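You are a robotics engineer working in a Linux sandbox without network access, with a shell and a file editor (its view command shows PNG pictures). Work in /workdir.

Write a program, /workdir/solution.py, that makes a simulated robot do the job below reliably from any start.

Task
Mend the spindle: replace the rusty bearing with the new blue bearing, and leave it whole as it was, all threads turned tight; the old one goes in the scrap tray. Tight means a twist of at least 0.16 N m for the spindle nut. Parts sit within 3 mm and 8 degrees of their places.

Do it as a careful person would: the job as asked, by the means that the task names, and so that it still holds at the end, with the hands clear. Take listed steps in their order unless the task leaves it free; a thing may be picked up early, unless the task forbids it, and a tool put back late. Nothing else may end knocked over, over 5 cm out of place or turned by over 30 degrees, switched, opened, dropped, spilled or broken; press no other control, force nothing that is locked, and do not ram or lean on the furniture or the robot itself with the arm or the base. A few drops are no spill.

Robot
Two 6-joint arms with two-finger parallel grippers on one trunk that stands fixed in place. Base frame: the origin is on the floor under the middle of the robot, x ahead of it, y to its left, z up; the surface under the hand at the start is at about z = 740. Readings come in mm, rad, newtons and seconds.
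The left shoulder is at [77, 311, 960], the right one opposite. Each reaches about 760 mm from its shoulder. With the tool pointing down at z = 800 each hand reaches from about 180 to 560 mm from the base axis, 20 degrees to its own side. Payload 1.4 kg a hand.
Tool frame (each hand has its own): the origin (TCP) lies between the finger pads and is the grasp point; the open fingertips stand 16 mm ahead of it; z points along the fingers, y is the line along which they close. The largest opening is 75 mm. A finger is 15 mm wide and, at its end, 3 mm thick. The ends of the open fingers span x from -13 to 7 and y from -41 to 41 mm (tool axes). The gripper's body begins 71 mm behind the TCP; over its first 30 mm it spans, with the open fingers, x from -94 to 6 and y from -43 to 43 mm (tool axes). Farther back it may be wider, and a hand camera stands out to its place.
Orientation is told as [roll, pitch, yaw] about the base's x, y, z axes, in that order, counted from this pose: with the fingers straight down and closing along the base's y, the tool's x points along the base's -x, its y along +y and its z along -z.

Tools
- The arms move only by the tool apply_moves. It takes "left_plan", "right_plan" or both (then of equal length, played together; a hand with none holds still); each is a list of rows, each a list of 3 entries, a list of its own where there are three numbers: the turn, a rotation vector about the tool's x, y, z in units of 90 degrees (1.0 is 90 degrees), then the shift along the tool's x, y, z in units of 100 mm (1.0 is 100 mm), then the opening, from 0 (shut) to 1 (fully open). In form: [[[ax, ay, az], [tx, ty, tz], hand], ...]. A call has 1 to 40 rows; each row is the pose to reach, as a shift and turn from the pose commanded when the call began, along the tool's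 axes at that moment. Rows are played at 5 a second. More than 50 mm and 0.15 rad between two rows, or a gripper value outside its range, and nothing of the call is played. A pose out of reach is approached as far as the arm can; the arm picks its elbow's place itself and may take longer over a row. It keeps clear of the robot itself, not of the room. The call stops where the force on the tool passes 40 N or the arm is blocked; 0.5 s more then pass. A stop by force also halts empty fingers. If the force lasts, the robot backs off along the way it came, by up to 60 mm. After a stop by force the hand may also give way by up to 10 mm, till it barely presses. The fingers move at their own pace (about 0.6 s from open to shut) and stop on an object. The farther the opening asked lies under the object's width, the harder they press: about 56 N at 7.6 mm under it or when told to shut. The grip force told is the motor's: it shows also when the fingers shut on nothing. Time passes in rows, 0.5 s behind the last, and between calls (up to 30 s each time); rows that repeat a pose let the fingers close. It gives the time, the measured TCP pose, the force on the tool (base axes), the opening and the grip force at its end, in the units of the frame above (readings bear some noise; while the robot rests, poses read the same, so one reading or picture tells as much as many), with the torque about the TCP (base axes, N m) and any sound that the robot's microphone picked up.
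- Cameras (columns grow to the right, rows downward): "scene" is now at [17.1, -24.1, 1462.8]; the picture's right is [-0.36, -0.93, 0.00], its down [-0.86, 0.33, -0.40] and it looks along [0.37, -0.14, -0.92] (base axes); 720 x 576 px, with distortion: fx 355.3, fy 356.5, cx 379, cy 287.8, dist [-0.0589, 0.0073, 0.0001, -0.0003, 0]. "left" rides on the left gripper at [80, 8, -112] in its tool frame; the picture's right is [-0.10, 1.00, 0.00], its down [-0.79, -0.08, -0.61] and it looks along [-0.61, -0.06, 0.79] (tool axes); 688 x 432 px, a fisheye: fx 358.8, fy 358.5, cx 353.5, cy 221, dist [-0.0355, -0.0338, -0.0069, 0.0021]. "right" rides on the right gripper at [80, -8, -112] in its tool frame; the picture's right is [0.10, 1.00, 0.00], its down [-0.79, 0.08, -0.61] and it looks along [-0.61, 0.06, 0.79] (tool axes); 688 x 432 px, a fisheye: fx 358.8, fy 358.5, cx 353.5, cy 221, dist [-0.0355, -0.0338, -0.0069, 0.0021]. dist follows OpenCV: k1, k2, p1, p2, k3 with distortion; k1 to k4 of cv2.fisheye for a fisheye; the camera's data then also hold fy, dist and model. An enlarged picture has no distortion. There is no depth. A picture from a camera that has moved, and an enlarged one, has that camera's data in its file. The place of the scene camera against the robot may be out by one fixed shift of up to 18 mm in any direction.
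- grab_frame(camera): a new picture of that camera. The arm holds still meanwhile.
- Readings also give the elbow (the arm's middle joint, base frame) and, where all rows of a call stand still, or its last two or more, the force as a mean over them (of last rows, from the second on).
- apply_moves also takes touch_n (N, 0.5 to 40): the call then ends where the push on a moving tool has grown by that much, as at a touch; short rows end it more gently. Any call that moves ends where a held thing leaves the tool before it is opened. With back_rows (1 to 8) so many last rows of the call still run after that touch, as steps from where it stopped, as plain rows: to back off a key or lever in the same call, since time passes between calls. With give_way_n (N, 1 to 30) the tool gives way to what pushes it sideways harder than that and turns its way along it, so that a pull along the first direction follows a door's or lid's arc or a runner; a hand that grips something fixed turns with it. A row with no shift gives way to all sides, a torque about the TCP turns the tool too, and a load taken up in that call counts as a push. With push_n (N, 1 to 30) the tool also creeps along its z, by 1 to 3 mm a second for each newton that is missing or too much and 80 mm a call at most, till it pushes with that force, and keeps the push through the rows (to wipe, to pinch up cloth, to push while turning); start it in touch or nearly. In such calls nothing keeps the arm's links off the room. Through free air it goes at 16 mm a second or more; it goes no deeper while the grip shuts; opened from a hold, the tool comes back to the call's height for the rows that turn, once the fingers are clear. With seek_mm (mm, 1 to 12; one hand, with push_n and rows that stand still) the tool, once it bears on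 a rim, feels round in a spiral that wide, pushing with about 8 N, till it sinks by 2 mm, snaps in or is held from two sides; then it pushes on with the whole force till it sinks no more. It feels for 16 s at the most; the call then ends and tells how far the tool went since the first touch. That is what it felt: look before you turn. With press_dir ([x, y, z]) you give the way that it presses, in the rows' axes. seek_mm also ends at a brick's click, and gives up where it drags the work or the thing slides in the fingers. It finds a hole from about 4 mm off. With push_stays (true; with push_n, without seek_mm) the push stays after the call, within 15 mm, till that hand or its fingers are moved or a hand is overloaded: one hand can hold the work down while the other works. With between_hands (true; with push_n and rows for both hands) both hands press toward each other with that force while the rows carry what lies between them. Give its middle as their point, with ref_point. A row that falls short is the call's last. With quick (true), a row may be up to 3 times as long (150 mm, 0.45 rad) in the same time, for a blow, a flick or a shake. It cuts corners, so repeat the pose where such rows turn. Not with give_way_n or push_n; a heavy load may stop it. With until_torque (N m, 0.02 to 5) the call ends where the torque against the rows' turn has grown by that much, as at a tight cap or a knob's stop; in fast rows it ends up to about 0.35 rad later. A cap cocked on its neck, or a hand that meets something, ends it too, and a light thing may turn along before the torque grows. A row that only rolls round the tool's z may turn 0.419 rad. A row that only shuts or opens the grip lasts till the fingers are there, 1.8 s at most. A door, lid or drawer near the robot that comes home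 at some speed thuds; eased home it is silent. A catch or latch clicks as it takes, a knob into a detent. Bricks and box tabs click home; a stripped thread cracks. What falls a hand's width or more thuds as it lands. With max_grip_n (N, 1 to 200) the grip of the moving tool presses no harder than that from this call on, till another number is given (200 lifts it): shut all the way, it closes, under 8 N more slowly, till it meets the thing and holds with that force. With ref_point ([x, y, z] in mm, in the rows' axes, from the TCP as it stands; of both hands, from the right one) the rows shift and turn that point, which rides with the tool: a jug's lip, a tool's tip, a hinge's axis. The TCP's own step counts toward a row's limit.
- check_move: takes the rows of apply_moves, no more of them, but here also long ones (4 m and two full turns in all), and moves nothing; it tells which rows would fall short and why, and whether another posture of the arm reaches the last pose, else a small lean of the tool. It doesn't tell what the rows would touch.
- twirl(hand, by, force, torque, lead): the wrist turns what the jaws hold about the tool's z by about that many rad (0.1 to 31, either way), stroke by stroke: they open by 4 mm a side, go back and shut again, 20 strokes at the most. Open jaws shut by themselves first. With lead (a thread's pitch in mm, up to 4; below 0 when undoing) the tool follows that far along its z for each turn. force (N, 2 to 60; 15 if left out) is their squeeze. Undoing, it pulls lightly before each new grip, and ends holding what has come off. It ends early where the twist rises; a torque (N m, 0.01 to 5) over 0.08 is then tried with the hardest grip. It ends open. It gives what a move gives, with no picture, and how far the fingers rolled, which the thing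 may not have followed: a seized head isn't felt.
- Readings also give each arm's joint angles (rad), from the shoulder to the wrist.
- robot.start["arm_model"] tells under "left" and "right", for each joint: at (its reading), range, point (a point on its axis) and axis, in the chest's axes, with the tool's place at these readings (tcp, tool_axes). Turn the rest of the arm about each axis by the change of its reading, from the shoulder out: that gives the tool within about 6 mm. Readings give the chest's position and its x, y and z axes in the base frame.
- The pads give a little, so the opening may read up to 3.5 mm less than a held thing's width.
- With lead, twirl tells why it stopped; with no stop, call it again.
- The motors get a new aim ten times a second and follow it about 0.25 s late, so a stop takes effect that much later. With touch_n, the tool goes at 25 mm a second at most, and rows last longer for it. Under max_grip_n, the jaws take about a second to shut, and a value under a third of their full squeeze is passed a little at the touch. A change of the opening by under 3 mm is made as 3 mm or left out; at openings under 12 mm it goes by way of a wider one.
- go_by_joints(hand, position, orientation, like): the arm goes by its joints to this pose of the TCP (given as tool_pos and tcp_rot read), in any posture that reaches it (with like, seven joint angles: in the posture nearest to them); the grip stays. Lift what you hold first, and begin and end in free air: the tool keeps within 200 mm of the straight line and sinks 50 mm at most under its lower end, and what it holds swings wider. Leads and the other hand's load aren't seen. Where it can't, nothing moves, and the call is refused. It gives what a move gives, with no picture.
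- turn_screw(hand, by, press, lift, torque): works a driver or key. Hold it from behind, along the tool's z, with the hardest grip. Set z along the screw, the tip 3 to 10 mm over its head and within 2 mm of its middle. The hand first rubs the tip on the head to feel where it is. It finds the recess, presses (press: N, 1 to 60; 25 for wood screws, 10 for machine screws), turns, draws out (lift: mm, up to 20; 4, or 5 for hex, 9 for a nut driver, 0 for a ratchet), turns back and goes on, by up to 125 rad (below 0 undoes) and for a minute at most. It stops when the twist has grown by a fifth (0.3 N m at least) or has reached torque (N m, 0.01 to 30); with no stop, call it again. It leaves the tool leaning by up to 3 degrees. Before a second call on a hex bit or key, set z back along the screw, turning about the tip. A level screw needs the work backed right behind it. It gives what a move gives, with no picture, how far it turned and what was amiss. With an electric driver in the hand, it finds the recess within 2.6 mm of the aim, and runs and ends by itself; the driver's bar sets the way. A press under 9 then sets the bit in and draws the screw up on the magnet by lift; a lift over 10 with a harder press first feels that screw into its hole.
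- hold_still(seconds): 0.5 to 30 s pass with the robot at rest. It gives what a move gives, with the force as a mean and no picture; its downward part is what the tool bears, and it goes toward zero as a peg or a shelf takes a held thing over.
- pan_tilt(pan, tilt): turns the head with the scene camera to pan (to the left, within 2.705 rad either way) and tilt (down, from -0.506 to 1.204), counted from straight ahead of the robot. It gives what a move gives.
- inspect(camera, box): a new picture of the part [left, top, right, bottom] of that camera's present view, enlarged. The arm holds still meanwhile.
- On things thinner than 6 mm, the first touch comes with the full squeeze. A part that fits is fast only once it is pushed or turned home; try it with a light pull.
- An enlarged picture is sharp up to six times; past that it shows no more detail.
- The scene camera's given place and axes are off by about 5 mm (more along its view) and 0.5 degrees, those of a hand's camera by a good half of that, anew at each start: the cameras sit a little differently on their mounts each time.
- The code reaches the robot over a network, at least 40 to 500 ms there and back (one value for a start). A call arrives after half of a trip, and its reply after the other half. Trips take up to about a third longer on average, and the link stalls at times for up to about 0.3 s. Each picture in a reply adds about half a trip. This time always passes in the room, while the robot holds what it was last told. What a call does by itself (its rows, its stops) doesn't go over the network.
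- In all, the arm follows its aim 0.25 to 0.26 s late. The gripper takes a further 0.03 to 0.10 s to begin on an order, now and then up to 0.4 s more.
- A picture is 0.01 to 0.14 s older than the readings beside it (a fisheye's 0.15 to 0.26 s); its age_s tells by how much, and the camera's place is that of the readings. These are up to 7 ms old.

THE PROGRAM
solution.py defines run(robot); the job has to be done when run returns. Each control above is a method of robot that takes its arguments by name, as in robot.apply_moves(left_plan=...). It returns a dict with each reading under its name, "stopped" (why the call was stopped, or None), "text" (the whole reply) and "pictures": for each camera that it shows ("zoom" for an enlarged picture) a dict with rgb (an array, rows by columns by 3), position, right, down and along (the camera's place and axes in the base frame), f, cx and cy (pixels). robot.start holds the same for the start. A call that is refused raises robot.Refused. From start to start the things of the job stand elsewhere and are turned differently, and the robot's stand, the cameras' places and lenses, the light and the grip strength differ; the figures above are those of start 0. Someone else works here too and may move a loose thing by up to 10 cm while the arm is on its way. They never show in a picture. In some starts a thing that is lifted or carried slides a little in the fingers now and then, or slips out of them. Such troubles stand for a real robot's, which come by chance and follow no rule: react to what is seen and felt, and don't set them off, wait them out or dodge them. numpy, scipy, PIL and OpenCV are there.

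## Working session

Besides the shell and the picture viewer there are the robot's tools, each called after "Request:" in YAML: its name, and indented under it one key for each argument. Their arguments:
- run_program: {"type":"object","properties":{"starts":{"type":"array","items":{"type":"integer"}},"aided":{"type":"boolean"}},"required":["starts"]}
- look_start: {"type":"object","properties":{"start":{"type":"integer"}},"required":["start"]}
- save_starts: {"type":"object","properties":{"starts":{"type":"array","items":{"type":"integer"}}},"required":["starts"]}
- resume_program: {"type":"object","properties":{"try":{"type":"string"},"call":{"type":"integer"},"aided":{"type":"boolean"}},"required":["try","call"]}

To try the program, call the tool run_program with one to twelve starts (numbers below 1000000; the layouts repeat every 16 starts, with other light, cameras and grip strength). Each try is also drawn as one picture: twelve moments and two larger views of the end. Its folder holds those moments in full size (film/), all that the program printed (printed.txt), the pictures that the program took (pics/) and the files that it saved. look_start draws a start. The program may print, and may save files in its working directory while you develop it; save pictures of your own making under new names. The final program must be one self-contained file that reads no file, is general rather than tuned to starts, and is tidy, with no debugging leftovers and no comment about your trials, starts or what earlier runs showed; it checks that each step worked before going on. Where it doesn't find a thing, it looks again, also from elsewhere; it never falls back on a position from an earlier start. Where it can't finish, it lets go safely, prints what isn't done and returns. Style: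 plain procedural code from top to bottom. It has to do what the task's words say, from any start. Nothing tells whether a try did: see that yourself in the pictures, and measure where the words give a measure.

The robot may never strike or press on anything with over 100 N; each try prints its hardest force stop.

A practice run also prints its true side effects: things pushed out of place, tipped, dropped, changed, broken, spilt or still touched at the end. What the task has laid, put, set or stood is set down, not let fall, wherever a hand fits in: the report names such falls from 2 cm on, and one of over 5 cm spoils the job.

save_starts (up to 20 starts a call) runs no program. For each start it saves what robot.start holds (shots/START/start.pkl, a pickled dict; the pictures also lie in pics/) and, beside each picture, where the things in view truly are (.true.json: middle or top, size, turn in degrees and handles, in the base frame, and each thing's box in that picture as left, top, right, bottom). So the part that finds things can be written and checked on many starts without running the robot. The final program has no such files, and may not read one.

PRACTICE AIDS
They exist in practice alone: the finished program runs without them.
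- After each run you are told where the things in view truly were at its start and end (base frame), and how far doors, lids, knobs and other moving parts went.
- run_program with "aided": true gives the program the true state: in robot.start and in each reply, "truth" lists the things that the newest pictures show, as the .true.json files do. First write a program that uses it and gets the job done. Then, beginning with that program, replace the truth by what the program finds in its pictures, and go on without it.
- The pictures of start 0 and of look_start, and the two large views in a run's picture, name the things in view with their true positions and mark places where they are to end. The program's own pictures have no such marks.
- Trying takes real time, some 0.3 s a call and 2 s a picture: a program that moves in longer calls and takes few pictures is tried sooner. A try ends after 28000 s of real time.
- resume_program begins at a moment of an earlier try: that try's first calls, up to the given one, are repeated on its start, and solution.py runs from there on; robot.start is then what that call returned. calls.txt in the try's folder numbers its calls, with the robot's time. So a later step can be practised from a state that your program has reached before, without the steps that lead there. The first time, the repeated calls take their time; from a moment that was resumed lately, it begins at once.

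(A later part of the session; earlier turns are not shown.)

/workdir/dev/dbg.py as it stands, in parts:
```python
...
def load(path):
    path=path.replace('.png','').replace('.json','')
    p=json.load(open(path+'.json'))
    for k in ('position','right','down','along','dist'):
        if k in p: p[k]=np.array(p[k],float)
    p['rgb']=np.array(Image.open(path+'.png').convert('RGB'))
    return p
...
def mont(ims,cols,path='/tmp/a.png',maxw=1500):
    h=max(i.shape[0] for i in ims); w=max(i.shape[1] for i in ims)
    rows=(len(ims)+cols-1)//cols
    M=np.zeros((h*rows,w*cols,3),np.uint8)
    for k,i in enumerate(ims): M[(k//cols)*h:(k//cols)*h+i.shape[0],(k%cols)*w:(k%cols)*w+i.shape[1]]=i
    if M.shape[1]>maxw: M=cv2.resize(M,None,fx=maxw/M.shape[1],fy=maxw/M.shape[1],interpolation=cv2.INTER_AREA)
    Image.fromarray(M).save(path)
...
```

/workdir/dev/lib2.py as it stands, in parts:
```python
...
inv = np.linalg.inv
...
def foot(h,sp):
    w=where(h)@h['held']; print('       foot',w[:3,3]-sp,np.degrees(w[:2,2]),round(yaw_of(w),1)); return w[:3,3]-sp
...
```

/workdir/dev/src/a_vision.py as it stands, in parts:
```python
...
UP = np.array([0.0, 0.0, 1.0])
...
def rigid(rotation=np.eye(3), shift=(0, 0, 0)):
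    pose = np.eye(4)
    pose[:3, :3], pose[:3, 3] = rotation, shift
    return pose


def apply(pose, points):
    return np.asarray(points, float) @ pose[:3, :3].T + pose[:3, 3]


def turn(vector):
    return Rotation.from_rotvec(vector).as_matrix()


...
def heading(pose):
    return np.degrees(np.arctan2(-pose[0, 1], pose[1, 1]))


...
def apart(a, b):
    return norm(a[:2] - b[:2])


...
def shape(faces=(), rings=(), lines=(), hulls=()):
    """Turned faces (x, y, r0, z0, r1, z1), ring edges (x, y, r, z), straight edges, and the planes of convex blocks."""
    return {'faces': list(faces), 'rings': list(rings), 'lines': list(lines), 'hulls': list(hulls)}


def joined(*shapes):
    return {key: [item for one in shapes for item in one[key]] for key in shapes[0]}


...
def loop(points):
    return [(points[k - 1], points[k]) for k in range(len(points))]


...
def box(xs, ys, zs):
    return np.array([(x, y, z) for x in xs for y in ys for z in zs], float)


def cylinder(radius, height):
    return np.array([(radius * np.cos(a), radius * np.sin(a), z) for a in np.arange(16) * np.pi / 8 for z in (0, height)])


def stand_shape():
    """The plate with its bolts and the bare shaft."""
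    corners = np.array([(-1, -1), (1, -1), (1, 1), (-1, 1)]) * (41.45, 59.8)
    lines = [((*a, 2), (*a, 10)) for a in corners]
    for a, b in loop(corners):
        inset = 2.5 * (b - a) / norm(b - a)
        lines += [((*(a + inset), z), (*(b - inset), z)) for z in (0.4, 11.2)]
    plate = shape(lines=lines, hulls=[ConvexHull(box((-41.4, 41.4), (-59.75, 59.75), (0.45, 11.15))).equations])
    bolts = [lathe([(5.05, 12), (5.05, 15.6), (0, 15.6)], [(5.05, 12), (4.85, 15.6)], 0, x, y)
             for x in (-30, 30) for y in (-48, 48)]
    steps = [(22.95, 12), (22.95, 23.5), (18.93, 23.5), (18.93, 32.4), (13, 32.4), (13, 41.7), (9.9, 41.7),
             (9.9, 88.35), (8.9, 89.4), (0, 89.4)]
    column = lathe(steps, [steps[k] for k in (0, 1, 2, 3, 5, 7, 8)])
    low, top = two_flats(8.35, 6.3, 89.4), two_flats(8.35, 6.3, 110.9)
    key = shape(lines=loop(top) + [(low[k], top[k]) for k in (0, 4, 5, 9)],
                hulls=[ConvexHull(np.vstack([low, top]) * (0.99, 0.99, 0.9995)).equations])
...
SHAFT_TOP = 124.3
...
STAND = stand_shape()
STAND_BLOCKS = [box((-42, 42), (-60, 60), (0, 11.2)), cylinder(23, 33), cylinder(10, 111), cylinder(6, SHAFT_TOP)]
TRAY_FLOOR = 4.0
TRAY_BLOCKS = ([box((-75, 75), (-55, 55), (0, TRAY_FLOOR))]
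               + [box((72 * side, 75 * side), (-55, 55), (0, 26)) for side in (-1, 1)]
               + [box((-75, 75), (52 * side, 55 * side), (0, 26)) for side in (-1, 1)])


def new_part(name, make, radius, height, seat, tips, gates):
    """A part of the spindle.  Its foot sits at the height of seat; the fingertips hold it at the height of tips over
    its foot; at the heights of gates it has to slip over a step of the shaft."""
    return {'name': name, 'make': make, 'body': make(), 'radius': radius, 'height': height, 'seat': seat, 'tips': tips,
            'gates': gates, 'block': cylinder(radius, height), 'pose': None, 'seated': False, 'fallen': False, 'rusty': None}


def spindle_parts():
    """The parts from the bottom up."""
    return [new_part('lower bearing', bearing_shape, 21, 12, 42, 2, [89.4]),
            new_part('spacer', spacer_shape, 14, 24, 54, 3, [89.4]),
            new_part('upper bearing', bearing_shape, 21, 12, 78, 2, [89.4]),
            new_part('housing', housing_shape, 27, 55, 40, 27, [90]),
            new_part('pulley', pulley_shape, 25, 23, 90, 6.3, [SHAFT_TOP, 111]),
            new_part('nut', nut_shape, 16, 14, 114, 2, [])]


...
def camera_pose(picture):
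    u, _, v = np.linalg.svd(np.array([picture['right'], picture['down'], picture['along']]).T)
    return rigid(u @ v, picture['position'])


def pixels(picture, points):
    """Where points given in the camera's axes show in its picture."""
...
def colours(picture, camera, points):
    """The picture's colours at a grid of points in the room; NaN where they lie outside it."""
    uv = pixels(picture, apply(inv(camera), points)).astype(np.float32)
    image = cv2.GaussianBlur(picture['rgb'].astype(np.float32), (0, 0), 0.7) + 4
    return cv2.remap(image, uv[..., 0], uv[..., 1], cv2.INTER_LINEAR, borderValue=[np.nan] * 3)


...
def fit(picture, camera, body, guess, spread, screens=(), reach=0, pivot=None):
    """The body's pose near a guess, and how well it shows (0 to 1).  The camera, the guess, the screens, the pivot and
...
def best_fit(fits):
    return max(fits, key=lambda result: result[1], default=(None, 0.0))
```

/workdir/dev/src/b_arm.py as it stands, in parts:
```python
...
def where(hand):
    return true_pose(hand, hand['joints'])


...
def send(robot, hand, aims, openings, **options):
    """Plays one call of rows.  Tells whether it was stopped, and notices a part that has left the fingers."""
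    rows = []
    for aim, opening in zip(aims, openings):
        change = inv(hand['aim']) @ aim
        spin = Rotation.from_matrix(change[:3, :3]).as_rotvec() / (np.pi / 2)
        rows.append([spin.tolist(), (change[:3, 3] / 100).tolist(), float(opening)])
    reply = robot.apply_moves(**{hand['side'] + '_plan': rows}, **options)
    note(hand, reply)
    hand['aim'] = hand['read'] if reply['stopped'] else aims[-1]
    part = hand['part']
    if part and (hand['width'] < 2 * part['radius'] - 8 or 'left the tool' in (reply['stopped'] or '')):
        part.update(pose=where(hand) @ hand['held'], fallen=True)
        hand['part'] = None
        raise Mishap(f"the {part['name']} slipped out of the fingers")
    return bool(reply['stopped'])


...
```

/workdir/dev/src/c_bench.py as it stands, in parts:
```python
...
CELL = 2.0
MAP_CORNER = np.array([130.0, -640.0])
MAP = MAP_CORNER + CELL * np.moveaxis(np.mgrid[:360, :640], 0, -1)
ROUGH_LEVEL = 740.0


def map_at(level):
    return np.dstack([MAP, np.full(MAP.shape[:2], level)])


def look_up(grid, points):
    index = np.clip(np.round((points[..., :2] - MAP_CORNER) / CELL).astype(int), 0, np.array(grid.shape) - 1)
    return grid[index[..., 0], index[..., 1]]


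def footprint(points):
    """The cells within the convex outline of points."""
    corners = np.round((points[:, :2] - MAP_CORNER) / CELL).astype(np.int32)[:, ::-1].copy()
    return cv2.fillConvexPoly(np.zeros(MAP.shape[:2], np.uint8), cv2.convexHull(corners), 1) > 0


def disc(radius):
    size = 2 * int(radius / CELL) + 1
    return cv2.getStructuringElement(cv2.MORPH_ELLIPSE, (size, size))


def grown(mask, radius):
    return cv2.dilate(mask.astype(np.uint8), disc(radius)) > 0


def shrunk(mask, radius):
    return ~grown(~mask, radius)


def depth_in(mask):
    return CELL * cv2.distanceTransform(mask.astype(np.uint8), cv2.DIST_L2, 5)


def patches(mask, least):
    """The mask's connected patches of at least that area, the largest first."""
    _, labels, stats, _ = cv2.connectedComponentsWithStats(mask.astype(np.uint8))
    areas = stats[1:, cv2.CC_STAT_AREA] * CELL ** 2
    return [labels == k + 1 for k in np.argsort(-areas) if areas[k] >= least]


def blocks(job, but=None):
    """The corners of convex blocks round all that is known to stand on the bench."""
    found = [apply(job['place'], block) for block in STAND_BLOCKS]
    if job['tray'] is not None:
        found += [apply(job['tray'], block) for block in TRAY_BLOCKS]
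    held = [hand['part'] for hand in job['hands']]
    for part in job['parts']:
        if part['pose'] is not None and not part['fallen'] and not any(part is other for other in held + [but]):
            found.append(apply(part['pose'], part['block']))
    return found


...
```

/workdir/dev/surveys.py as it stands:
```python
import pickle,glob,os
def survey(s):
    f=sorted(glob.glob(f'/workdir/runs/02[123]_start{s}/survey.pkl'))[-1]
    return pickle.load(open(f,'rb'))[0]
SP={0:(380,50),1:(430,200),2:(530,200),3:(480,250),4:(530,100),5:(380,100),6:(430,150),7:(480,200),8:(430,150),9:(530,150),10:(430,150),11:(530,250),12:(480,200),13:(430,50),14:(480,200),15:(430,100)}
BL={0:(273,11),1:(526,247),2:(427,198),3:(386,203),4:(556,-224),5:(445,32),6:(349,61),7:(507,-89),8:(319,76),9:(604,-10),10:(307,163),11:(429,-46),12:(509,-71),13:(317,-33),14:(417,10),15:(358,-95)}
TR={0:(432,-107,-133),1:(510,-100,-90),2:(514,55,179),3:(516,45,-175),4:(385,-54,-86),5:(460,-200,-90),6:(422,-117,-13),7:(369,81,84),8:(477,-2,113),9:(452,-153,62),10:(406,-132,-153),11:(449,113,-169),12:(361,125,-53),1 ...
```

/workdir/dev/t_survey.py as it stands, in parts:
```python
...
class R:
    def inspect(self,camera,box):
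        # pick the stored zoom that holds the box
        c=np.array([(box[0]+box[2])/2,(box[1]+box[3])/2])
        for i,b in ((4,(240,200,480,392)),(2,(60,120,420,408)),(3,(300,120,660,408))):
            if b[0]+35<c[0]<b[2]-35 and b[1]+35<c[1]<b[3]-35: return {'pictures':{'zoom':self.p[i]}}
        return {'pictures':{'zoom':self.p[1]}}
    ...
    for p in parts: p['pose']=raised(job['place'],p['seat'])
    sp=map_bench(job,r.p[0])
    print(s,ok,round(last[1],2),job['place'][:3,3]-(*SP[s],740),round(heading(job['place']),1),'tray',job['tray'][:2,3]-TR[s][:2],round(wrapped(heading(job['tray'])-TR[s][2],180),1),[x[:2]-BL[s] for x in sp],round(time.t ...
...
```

```bash
cd /workdir/runs; for r in 012 ; do echo "== $r"; sed -n '/^def run/,$p' ${r}_start8/solution.py; done; grep -E "rise|truth spindle nut" 012_start8/printed.txt | cut -c1-150 | uniq | head -50; grep -n -B2 -A45 "truth spindle nut \[430.0, 150.0, 861.0\]" 020_start8/printed.txt | grep -E "move|nut" | cut -c1-130 | head -60
```

```text
== 012
def run(robot):
    h=new_hand(robot,'left')
    c=[t for t in robot.start['truth'] if t['name']=='spindle housing'][0]['centre']
    sp=np.array([c[0],c[1],740.]); place=rigid(shift=sp)
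    b=np.degrees(np.arctan2(sp[1]-300,sp[0]-60))
    full=whole(Q); most=joined(base(Q),housing(Q),pulley(Q))
    settle(robot,h,facing(sp+[-50,0,200],b,15),3)
    calibrate(robot,h)
    sight(robot,h,full,place,100)
    for yaw in (0,80,-90):
        settle(robot,h,facing(sp+[0,0,160],b+yaw,11),2)
        sight(robot,h,full,place,20)
    jaws(robot,h,0.75)
    z=133.5
    for k in range(16):
        g=facing(sp+[0,0,z],b-90,11)
        settle(robot,h,g,1.0)
        jaws(robot,h,0,max_grip_n=40)
        if abs(h['width']-30.3)>1.5: 
            jaws(robot,h,0.75); z+=1; continue
        path=arc(g,sp,180,0.75)
        play(robot,h,path)
        z0=where(h)[2,3]
        move(robot,h,raised(path[-1],8),4)
        if where(h)[2,3]-z0>4:
            print('OFF',k); break
        move(robot,h,path[-1],4)
        jaws(robot,h,0.75)
        z+=0.6
        play(robot,h,arc(raised(path[-1],3),sp,-180))
        truth(robot.grab_frame(camera='left'),'nut','pulley')
    move(robot,h,raised(where(h),30),8)
    snap(robot,h,'nutoff')
    truth(robot.grab_frame(camera='left'))
    save('a',h,sp,b)
       truth spindle nut [430.0, 150.0, 861.0] 83.0 0 [32.0, 32.0, 14.0] [854.0, 868.0]
       truth spindle nut [430.0, 150.0, 862.0] -97.0 0 [32.0, 32.0, 14.0] [855.0, 869.0]
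       truth spindle nut [430.0, 150.0, 863.0] 84.0 0 [32.0, 32.0, 14.0] [856.0, 870.0]
       truth spindle nut [430.0, 150.0, 864.0] -96.0 0 [32.0, 32.0, 14.0] [857.0, 871.0]
       truth spindle nut [430.0, 150.0, 865.0] 83.0 0 [32.0, 32.0, 14.0] [858.0, 872.0]
       truth spindle nut [430.0, 150.0, 866.0] -97.0 0 [32.0, 32.0, 14.0] [859.0, 873.0]
       truth spindle nut [430.0, 150.0, 867.0] 82.0 0 [32.0, 32.0, 14.0] [860.0, 874.0]
       truth spindle nut [430.0, 150.0, 868.0] -98.0 0 [32.0, 32.0, 14.0] [861.0, 875.0]
       truth spindle nut [430.0, 150.0, 868.0] 82.0 0 [32.0, 32.0, 14.0] [861.0, 875.0]
       truth spindle nut [430.0, 150.0, 869.0] -98.0 0 [32.0, 32.0, 14.0] [862.0, 876.0]
       truth spindle nut [430.0, 150.0, 870.0] 82.0 0 [32.0, 32.0, 14.0] [863.0, 877.0]
       truth spindle nut [428.0, 151.0, 901.0] -98.0 1 [32.0, 32.0, 14.0] [894.0, 908.0]
107-1419.1 move    [429.7 149.3 876.6] [ -0.3 -10.8 -34.8] F [-4.  2.  0.] T [-0.09 -0.04  0.1 ] w 30.3 35.7 
109:       truth spindle nut [430.0, 150.0, 861.0] 162.0 0 [32.0, 32.0, 14.0] [854.0, 868.0]
110-1420.5 move    [429.8 149.5 876.7] [ -0.4 -11.1 -47.6] F [-2.  0. -0.] T [ 0.05 -0.13  0.1 ] w 30.3 35.7 
112:       truth spindle nut [430.0, 150.0, 861.0] 149.0 0 [32.0, 32.0, 14.0] [854.0, 868.0]
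113-1421.9 move    [429.8 149.2 876.6] [ -0.4 -11.2 -60. ] F [ 2. -0.  2.] T [0.03 0.07 0.1 ] w 30.3 35.6 
115:       truth spindle nut [430.0, 150.0, 861.0] 137.0 0 [32.0, 32.0, 14.0] [854.0, 868.0]
116-1423.4 move    [429.5 149.7 876.4] [ -0.3 -11.2 -73. ] F [-6.  2.  0.] T [ 0.01 -0.05  0.06] w 30.3 35.8 
118:       truth spindle nut [430.0, 150.0, 861.0] 124.0 0 [32.0, 32.0, 14.0] [854.0, 868.0]
119-1424.7 move    [429.7 149.6 876.3] [ -0.2 -11.3 -86.1] F [-6.  3. -2.] T [ 0.02 -0.02  0.06] w 30.3 35.4 
121:       truth spindle nut [430.0, 150.0, 861.0] 111.0 0 [32.0, 32.0, 14.0] [854.0, 868.0]
122-1426.1 move    [429.7 149.9 876.4] [  0.  -11.1 -99.1] F [-5.  2.  0.] T [0.11 0.15 0.1 ] w 30.3 35.6 
124:       truth spindle nut [430.0, 150.0, 861.0] 97.0 0 [32.0, 32.0, 14.0] [854.0, 868.0]
125-1427.5 move    [429.4 149.7 876.1] [   0.1  -11.  -111.8] F [-5.  2.  0.] T [0.11 0.08 0.13] w 30.3 34.6 
127:       truth spindle nut [430.0, 150.0, 861.0] 85.0 0 [32.0, 32.0, 14.0] [854.0, 868.0]
129:       truth spindle nut [430.0, 150.0, 861.0] 85.0 0 [32.0, 32.0, 14.0] [854.0, 868.0]
131-1435.8 move    [433.  149.3 878.6] [ -0.7 -11.2  67.9] F [-2.  1.  0.] T [-0.07 -0.03 -0.03] w 56.2 0.0 
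134-1448.4 move    [430.1 149.1 875. ] [  0.  -10.9  55. ] F [ 6. -2.  1.] T [ 0.06 -0.01  0.05] w 30.3 35.0 
136:       truth spindle nut [430.0, 150.0, 861.0] 72.0 0 [32.0, 32.0, 14.0] [854.0, 868.0]
137-1449.8 move    [430.1 149.1 874.9] [  0.1 -10.9  42.4] F [ 5. -1.  0.] T [0.04 0.05 0.09] w 30.3 35.5 
139:       truth spindle nut [430.0, 150.0, 861.0] 59.0 0 [32.0, 32.0, 14.0] [854.0, 868.0]
140-1451.2 move    [430.1 149.  875. ] [ -0.  -10.8  29.9] F [ 3. -2. -2.] T [0.03 0.05 0.11] w 30.3 35.6 
142:       truth spindle nut [430.0, 150.0, 861.0] 47.0 0 [32.0, 32.0, 14.0] [854.0, 868.0]
143-1452.5 move    [430.4 149.4 875. ] [ -0.1 -10.7  16.7] F [ 6. -3.  2.] T [0.13 0.04 0.13] w 30.3 35.7 
145:       truth spindle nut [430.0, 150.0, 861.0] 33.0 0 [32.0, 32.0, 14.0] [854.0, 868.0]
146-1453.9 move    [430.  148.9 875. ] [ -0.2 -10.9   4.1] F [ 5. -1. -1.] T [0.13 0.09 0.09] w 30.3 35.5 
148:       truth spindle nut [430.0, 150.0, 861.0] 21.0 0 [32.0, 32.0, 14.0] [854.0, 868.0]
149-1455.2 move    [430.1 149.  874.9] [ -0.3 -10.8  -8.6] F [ 3. -2. -1.] T [0.14 0.03 0.17] w 30.3 35.8 
151:       truth spindle nut [430.0, 150.0, 861.0] 8.0 0 [32.0, 32.0, 14.0] [854.0, 868.0]
152-1456.6 move    [430.  148.8 874.6] [ -0.5 -11.  -20.8] F [ 2. -2. -0.] T [0.21 0.02 0.24] w 30.3 35.2 
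154:       truth spindle nut [430.0, 150.0, 861.0] -4.0 0 [32.0, 32.0, 14.0] [854.0, 868.0]
155-1458.0 move    [429.9 148.6 874.7] [ -0.5 -11.1 -32.9] F [ 3. -1. -1.] T [-0.02  0.02  0.36] w 30.3 35.5 
157:       truth spindle nut [430.0, 150.0, 861.0] -16.0 0 [32.0, 32.0, 14.0] [854.0, 868.0]
158-1459.3 move    [430.5 148.4 874.6] [ -0.8 -11.5 -44.7] F [ 1. -2. -0.] T [ 0.04 -0.11  0.48] w 31.1 39.3 
160:       truth spindle nut [430.0, 150.0, 861.0] -17.0 0 [32.0, 32.0, 14.0] [854.0, 868.0]
161-1460.7 move    [429.7 149.1 874. ] [ -0.2 -11.  -59.8] F [-1.  1. -0.] T [ 0.04 -0.11  0.23] w 30.3 36.2 
163:       truth spindle nut [430.0, 150.0, 861.0] -17.0 0 [32.0, 32.0, 14.0] [854.0, 868.0]
164-1462.2 move    [429.  151.  874.5] [ -0.3 -11.  -70.4] F [-1. -1.  0.] T [ 0.04 -0.14  0.56] w 30.7 37.8 
166:       truth spindle nut [430.0, 150.0, 861.0] -17.0 0 [32.0, 32.0, 14.0] [854.0, 868.0]
167-1463.7 move    [429.5 152.2 873.8] [ -0.5 -10.7 -84.8] F [-5.  2.  0.] T [ 0.04 -0.06  0.25] w 31.1 38.0 
169:       truth spindle nut [430.0, 150.0, 861.0] -17.0 0 [32.0, 32.0, 14.0] [854.0, 868.0]
170-1465.0 move    [429.7 150.5 874.4] [ -0.3 -11.  -95.8] F [-3.  1. -1.] T [ 0.01 -0.09  0.53] w 30.3 36.2 
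172:       truth spindle nut [430.0, 150.0, 861.0] -17.0 0 [32.0, 32.0, 14.0] [854.0, 868.0]
173-1466.4 move    [430.4 151.4 874.2] [  -0.1  -10.9 -110.1] F [1. 1. 0.] T [ 0.04 -0.04  0.37] w 31.1 39.8 
175:       truth spindle nut [430.0, 150.0, 861.0] -17.0 0 [32.0, 32.0, 14.0] [854.0, 868.0]
177:       truth spindle nut [430.0, 150.0, 861.0] -17.0 0 [32.0, 32.0, 14.0] [854.0, 868.0]
179-1474.8 move    [432.2 149.  878. ] [ -0.4 -11.3  68. ] F [ 1. -0.  1.] T [-0.08  0.09 -0.1 ] w 55.9 0.0 
182-1487.3 move    [430.  149.8 874.9] [ -0.  -10.8  57. ] F [-2.  0.  0.] T [0.06 0.07 0.4 ] w 30.3 33.3 
184:       truth spindle nut [430.0, 150.0, 861.0] -17.0 0 [32.0, 32.0, 14.0] [854.0, 868.0]
185-1488.7 move    [430.8 149.7 875.2] [ -0.3 -11.2  44.7] F [ 3. -1. -0.] T [0.08 0.12 0.39] w 31.1 36.3 
187:       truth spindle nut [430.0, 150.0, 861.0] -17.0 0 [32.0, 32.0, 14.0] [854.0, 868.0]
188-1490.1 move    [431.2 149.6 875.3] [ -0.3 -11.2  29.8] F [ 5. -3.  4.] T [0.08 0.07 0.1 ] w 30.3 32.5 
190:       truth spindle nut [430.0, 150.0, 861.0] -17.0 0 [32.0, 32.0, 14.0] [854.0, 868.0]
191-1491.5 move    [432.9 149.9 874.7] [ -0.4 -11.5  19.5] F [-4.  1.  0.] T [0.16 0.15 0.48] w 30.7 34.1 
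193:       truth spindle nut [430.0, 150.0, 861.0] -17.0 0 [32.0, 32.0, 14.0] [854.0, 868.0]
194-1493.0 move    [437.  149.2 875.5] [ -0.5 -12.6   5. ] F [ 6. -2.  3.] T [0.1  0.12 0.18] w 29.6 40.8 
196:       truth spindle nut [430.0, 150.0, 861.0] -17.0 0 [32.0, 32.0, 14.0] [854.0, 868.0]
197-1494.7 move    [447.6 144.1 876.1] [ -0.5 -15.2  -9. ] F [-2.  2. -1.] T [-0.03 -0.02  0.  ] w 0.7 0.1 stopped in row 2 (left 
199:       truth spindle nut [430.0, 150.0, 861.0] -17.0 0 [32.0, 32.0, 14.0] [854.0, 868.0]
209-    reply = note(hand, robot.apply_moves(**{hand['side'] + '_plan': rows + rows[-1:] * rest}, **options))
216-Refused: row 1 steps farther than a row can; nothing moved
```

```bash
cd /workdir; df -h . | tail -1; du -sh runs; ls runs/019_start8/pics | head -5; cat runs/019_start8/pics/$(ls runs/019_start8/pics | grep json | head -1); echo; head -5 runs/019_start8/calls.txt; grep -l tray shots/*/pics/*left*.true.json | head; nproc; free -g | head -2
```

```text
/dev/vda        252G  2.1G   80G   3% /
634M	runs
435_zoom.json
435_zoom.png
439_zoom.json
439_zoom.png
444_zoom.json
{"position": [226.5, 343.2, 894.7], "right": [-0.067, 0.9978, -0.0001], "down": [0.567, 0.0381, 0.8228], "along": [0.821, 0.055, -0.5683], "f": 685.3, "cx": 354.1, "cy": 556.2, "age_s": 0.241}
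1 2.0 s apply_moves
2 2.2 s inspect
3 2.7 s inspect
4 4.5 s apply_moves
5 5.4 s apply_moves
shots/0/pics/000_left.true.json
shots/1/pics/000_left.true.json
shots/10/pics/000_left.true.json
shots/11/pics/000_left.true.json
shots/12/pics/000_left.true.json
shots/13/pics/000_left.true.json
shots/14/pics/000_left.true.json
shots/15/pics/000_left.true.json
shots/2/pics/000_left.true.json
shots/3/pics/000_left.true.json
2
               total        used        free      shared  buff/cache   available
Mem:               3           0           3           0           0           3
```

```bash
cd /workdir/dev && cat > /tmp/v.py <<'E'
import sys,json,glob; sys.path.insert(0,'/workdir/dev')
from dbg import mont,load
exec(''.join(open(f'/workdir/dev/src/{n}.py').read() for n in ('a_vision',)))
from surveys import *
ims=[]
for s in (0,5,9,13):
    p=survey(s)[4] if s in (0,13) else survey(s)[3]
    uv=pixels(p,apply(inv(camera_pose(p)),(*TR[s][:2],753))).astype(int)
    a=np.clip(uv-150,0,None)
    ims.append(cv2.resize(p['rgb'][a[1]:a[1]+300,a[0]:a[0]+300],None,fx=1.6,fy=1.6,interpolation=cv2.INTER_CUBIC))
for s in (0,13):
    ims.append(load(f'/workdir/shots/{s}/pics/000_right.png')['rgb'][:,100:580])
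mont(ims,3)
E
python3 /tmp/v.py
```

```text
(no output)
```

View /tmp/a.png

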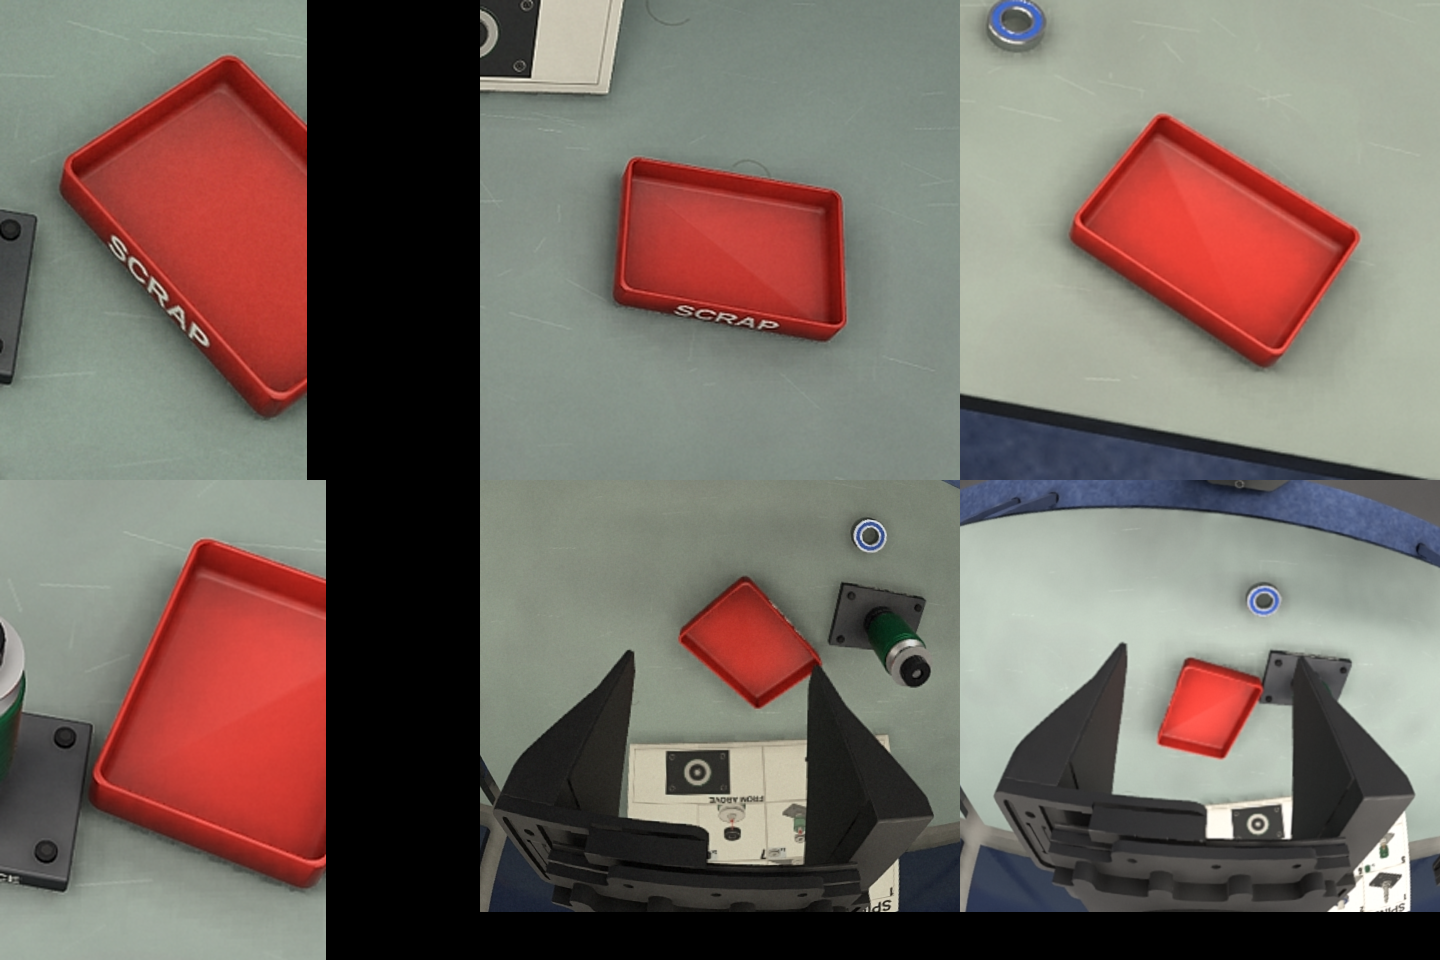

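```bash
cd /workdir/dev/src && python3 - <<'E'
import re
a=open('a_vision.py').read()
a=a.replace('''def cylinder(radius, height):
    return np.array([(radius * np.cos(a), radius * np.sin(a), z) for a in np.arange(16) * np.pi / 8 for z in (0, height)])


def stand_shape():
    """The plate with its bolts and the bare shaft."""
    corners = np.array([(-1, -1), (1, -1), (1, 1), (-1, 1)]) * (41.45, 59.8)
    lines = [((*a, 2), (*a, 10)) for a in corners]
    for a, b in loop(corners):
        inset = 2.5 * (b - a) / norm(b - a)
        lines += [((*(a + inset), z), (*(b - inset), z)) for z in (0.4, 11.2)]
    plate = shape(lines=lines, hulls=[ConvexHull(box((-41.4, 41.4), (-59.75, 59.75), (0.45, 11.15))).equations])
''','''def cylinder(radius, height):
    return np.array([(r * np.cos(a), r * np.sin(a), z)
                     for r in (radius, radius / 2) for a in np.arange(16) * np.pi / 8 for z in (0, height)])


def slab(x, y, low, top, rounding):
    """A flat box, without the edges at its rounded corners."""
    lines = []
    for a, b in loop(np.array([(-x, -y), (x, -y), (x, y), (-x, y)])):
        inset = rounding * (b - a) / norm(b - a)
        lines += [((*(a + inset), z), (*(b - inset), z)) for z in (low, top)]
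    inside = box((0.05 - x, x - 0.05), (0.05 - y, y - 0.05), (low + 0.05, top - 0.05))
    return shape(lines=lines, hulls=[ConvexHull(inside).equations])


def stand_shape():
    """The plate with its bolts and the bare shaft."""
    plate = slab(41.45, 59.8, 0.4, 11.2, 2.5)
''')
a=a.replace('''TRAY_FLOOR = 4.0
''','''TRAY = slab(75, 55, 0.5, 25.5, 9)
TRAY_FLOOR = 4.0
''')
a=a.replace("box((72 * side, 75 * side)","box((71 * side, 75 * side)").replace("(52 * side, 55 * side)","(51 * side, 55 * side)")
a=a.replace('''def new_part(name, make, radius, height, seat, tips, gates):
    """A part of the spindle.  Its foot sits at the height of seat; the fingertips hold it at the height of tips over
    its foot; at the heights of gates it has to slip over a step of the shaft."""
    return {'name': name, 'make': make, 'body': make(), 'radius': radius, 'height': height, 'seat': seat, 'tips': tips,
            'gates': gates, 'block': cylinder(radius, height), 'pose': None, 'seated': False, 'fallen': False, 'rusty': None}


def spindle_parts():
    """The parts from the bottom up."""
    return [new_part('lower bearing', bearing_shape, 21, 12, 42, 2, [89.4]),
            new_part('spacer', spacer_shape, 14, 24, 54, 3, [89.4]),
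            new_part('upper bearing', bearing_shape, 21, 12, 78, 2, [89.4]),
            new_part('housing', housing_shape, 27, 55, 40, 27, [90]),
            new_part('pulley', pulley_shape, 25, 23, 90, 6.3, [SHAFT_TOP, 111]),
            new_part('nut', nut_shape, 16, 14, 114, 2, [])]
''','''def new_part(name, make, radius, height, seat, tips):
    """A part whose foot sits at the height of seat, and which the fingertips hold at the height of tips over its foot."""
    return {'name': name, 'make': make, 'body': make(), 'radius': radius, 'height': height, 'seat': seat, 'tips': tips,
            'block': cylinder(radius, height), 'pose': None, 'seated': False, 'lost': False, 'rusty': False}


def spindle_parts():
    """The parts from the bottom up."""
    return [new_part('lower bearing', bearing_shape, 21, 12, 42, 2), new_part('spacer', spacer_shape, 14, 24, 54, 5),
            new_part('upper bearing', bearing_shape, 21, 12, 78, 2), new_part('housing', housing_shape, 27, 55, 40, 27),
            new_part('pulley', pulley_shape, 25, 23, 90, 6.3), new_part('nut', nut_shape, 16, 14, 114, 2)]
''')
open('a_vision.py','w').write(a)
b=open('b_arm.py').read()
b=b.replace("fallen=True","lost=True")
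open('b_arm.py','w').write(b)
c=open('c_bench.py').read()
i=c.index('def blocks(job'); 
c=c[:i]+'''def on_shaft(job, part):
    return part['pose'] is not None and apart(part['pose'][:3, 3], job['place'][:3, 3]) < 12


def resting(job, but=None):
    """The parts that lie at a known place."""
    away = [hand['part'] for hand in job['hands']] + [but]
    return [part for part in job['parts'] if not part['lost'] and not any(part is other for other in away)]


def blocks(job, but=None, spindle=True):
    """The corners of convex blocks round all that is known to stand on the bench."""
    found = [apply(job['place'], block) for block in STAND_BLOCKS if spindle]
    found += [apply(job['tray'], block) for block in TRAY_BLOCKS if job['tray'] is not None]
    return found + [apply(part['pose'], part['block']) for part in resting(job, but) if spindle or not on_shaft(job, part)]


def heights(job, margin, but=None, spindle=True):
    """How high it is at every cell, each thing widened by a margin.  Large unknown things count as steep hills."""
    grid = job['level'] + np.minimum(3 * depth_in(job['tall']), 300)
    for block in blocks(job, but, spindle) + [ROBOT_SHELF]:
        grid = np.maximum(grid, footprint(block) * block[:, 2].max())
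    return cv2.dilate(grid.astype(np.float32), disc(margin))


def shortfall(grid, pose, points):
    """How far a pose would have to rise for points that ride with it to clear the map."""
    points = apply(pose, points)
    return (look_up(grid, points) - points[:, 2]).max()


def contrast(image):
    """How much each cell differs from the bench's own colour, which may drift slowly across the map; over 1 is much."""
    image = np.log(image)
    before_robot = (np.abs(MAP - (470, 0)) < (140, 400)).all(2)
    usual = np.nanmedian(image[before_robot], axis=0)
    for _ in range(3):
        change = np.nan_to_num(image - usual, nan=9)
        unlike = np.maximum(np.abs(change).max(2) / 0.19, np.ptp(change, axis=2) / 0.11)
        weight = cv2.GaussianBlur((unlike < 1).astype(np.float32), (0, 0), 25)[..., None]
        usual = cv2.GaussianBlur(np.where(unlike[..., None] < 1, image, 0), (0, 0), 25) / (weight + 1e-9)
    return unlike


def find_tray(job, picture):
    """Notes the tray's pose if all of it shows in the picture."""
    camera = camera_pose(picture)
    red, green, blue = np.moveaxis(colours(picture, camera, map_at(job['level'] + 13)), -1, 0)
    for patch in patches(grown((red > 1.7 * green) & (red > 1.7 * blue), 2), 9000):
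        centre, size, angle = cv2.minAreaRect(MAP[patch].astype(np.float32))
        if 145 < max(size) < 200 and 105 < min(size) < 160:
            yaw = angle if size[0] > size[1] else angle + 90
            job['tray'] = rigid(turn(UP * np.radians(yaw)), (*centre, job['level']))
            return


def map_bench(job, picture):
    """Notes the bare bench, large things such as the leaflet, and parts that are gone from their places.  Gives the
    places of small unknown things."""
    camera = camera_pose(picture)
    unlike = contrast(colours(picture, camera, map_at(job['level'])))
    pieces = patches(shrunk(unlike < 1, 4) & (MAP[..., 0] > 200), 20000)
    if not pieces:
        return []
    for part in resting(job):
        if not on_shaft(job, part) and (unlike[footprint(apply(part['pose'], part['block']))] < 1).mean() > 0.7:
            part['lost'] = True
    bench = footprint(MAP[pieces[0]])
    unknown = bench & (unlike > 1) & (unlike < 40)
    eye = camera[:3, 3]
    for block in blocks(job):
        shadow = eye + (block - eye) * (eye[2] - job['level']) / (eye[2] - block[:, 2:])
        unknown &= ~grown(footprint(shadow), 7)
    job['tall'] = np.zeros_like(bench)
    for patch in patches(grown(shrunk(grown(unknown, 6), 42), 36), 10000):
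        job['tall'] |= footprint(MAP[unknown & grown(patch, 18)])
    job['bench'], job['bare'] = bench, bench & ~job['tall'] & ~grown(shrunk(unknown, 2), 2)
    marked = unknown & (unlike > 2) & ~grown(job['tall'], 6) & shrunk(bench, 6)
    return [np.append(MAP[patch].mean(0), job['level'] + 8) for patch in patches(shrunk(grown(marked, 8), 10), 40)]


def scene_picture(job):
    return job['robot'].grab_frame(camera='scene')['pictures']['scene']


def enlarged(job, picture, point):
    """A new picture of the scene camera, enlarged round a point."""
    size = np.array(picture['rgb'].shape[1::-1])
    corner = np.clip(pixels(picture, apply(inv(camera_pose(picture)), point)) - size / 10, 0, size * 0.8).astype(int)
    return job['robot'].inspect(camera='scene', box=[*corner.tolist(), *(corner + size // 5).tolist()])['pictures']['zoom']


def spindle_body(job):
    return joined(STAND, *[part['make'](part['seat']) for part in job['parts'] if part['seated']])


def find_spindle(job, picture):
    """Tries the spindle's model on the green things in view, the nearest first, and notes its pose."""
    red, green, blue = np.moveaxis(colours(picture, camera_pose(picture), map_at(ROUGH_LEVEL + 65)), -1, 0)
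    spots = [MAP[patch].mean(0) for patch in patches((green > 1.6 * red) & (green > 1.15 * blue), 500)]
    body = spindle_body(job)
    for x, y in sorted(spots, key=norm)[:4]:
        zoom = enlarged(job, picture, (x, y, ROUGH_LEVEL + 50))
        guesses = [rigid(turn(UP * yaw), (x + 5, y, ROUGH_LEVEL)) for yaw in np.radians(np.arange(-80, 100, 20))]
        pose, share = best_fit(fit(zoom, camera_pose(zoom), body, guess, [0.01, 0.01, 0.2, 20, 20, 20], reach=60)
                               for guess in guesses)
        if share > 0.45:
            job['place'], job['level'] = rigid(turn(UP * np.radians(heading(pose))), pose[:3, 3]), pose[2, 3]
            return True
    return False


'''
c=c.replace("MAP_CORNER = np.array([130.0, -640.0])\nMAP = MAP_CORNER + CELL * np.moveaxis(np.mgrid[:360, :640], 0, -1)\nROUGH_LEVEL = 740.0\n","MAP_CORNER = np.array([130.0, -640.0])\nMAP = MAP_CORNER + CELL * np.moveaxis(np.mgrid[:360, :640], 0, -1)\nROUGH_LEVEL = 740.0\nROBOT_SHELF = box((100, 160), (-430, 430), [900])\n")
open('c_bench.py','w').write(c)
E
cd .. && python3 - <<'E'
t=open('t_survey.py').read()
t=t.replace("sp=map_bench","find_tray(job,r.p[0]); sp=map_bench")
open('t_survey.py','w').write(t)
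E
python3 t_survey.py
```

```text
0 True 0.8 [-5.5  0.8 19.9] 0.3 tray [-1.   1.8] -0.2 [array([-1.9,  0.7])] 3.2
1 True 0.76 [1.4 3.4 3.5] -0.4 tray [1. 2.] 0.0 [array([19.6, 12.8])] 2.9
2 True 0.76 [  2.5 -12.1   3.3] -0.2 tray [  7. -11.] 1.0 [array([  8.3, -10. ])] 2.6
3 True 0.75 [17.2  1.2  4. ] -0.0 tray [20.7  1.6] 0.2 [array([22.2,  3.7])] 2.8
4 True 0.79 [-2.3  2.5 18.3] 0.4 tray [0.8 1.3] 0.3 [array([3.1, 2.4])] 3.0
5 True 0.8 [-6.  -3.9  5.1] -0.0 tray [-4. -3.] 0.0 [array([-1.5, -3.6])] 3.1
6 True 0.78 [ 3.1 -3.5  3.1] -0.6 tray [ 2.5 -3.1] -0.7 [array([-129.9,  311.6]), array([ 5.3, -2.1])] 2.8
7 True 0.75 [-5.7  3.7 13.2] 0.3 tray [-1.8  5.7] 0.5 [array([0.9, 2.7])] 2.8
8 True 0.78 [11.6  2.2 16.4] -0.2 tray [14.6  2.1] -0.6 [array([13.8,  3.5]), array([523.4, 421.4]), array([142.4,   5.4])] 3.0
9 True 0.75 [-5.4 -3.  12.3] 0.5 tray [ 0.4 -3.2] 1.4 [array([ 2.3, -2.1])] 3.0
10 True 0.78 [ 3.4 11.6 13.3] 0.2 tray [ 6.2 12. ] 0.1 [array([ 5.9, 12.7]), array([536.1, 356.2])] 3.1
11 True 0.75 [  6.5 -10.6   9.1] -0.3 tray [ 9. -9.] 0.3 [array([  9.2, -10.8])] 2.5
12 True 0.76 [ 6.1  9.2 10.9] 0.7 tray [9.6 8.7] 0.7 [array([15.3,  9.2])] 2.9
13 True 0.78 [ 3.4 -2.9  8.4] -0.0 tray [ 6.5 -3.1] -0.7 [array([ 6.6, -2.9])] 3.1
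14 True 0.74 [-5.1 -5.1 11.1] -0.3 tray [-4. -6.] 0.0 [array([-2.2, -4.5])] 2.8
15 True 0.77 [4.4 3.1 9.9] 0.2 tray [8. 3.] 0.0 [array([-139.6,  499. ]), array([8.7, 2.3])] 2.8
```

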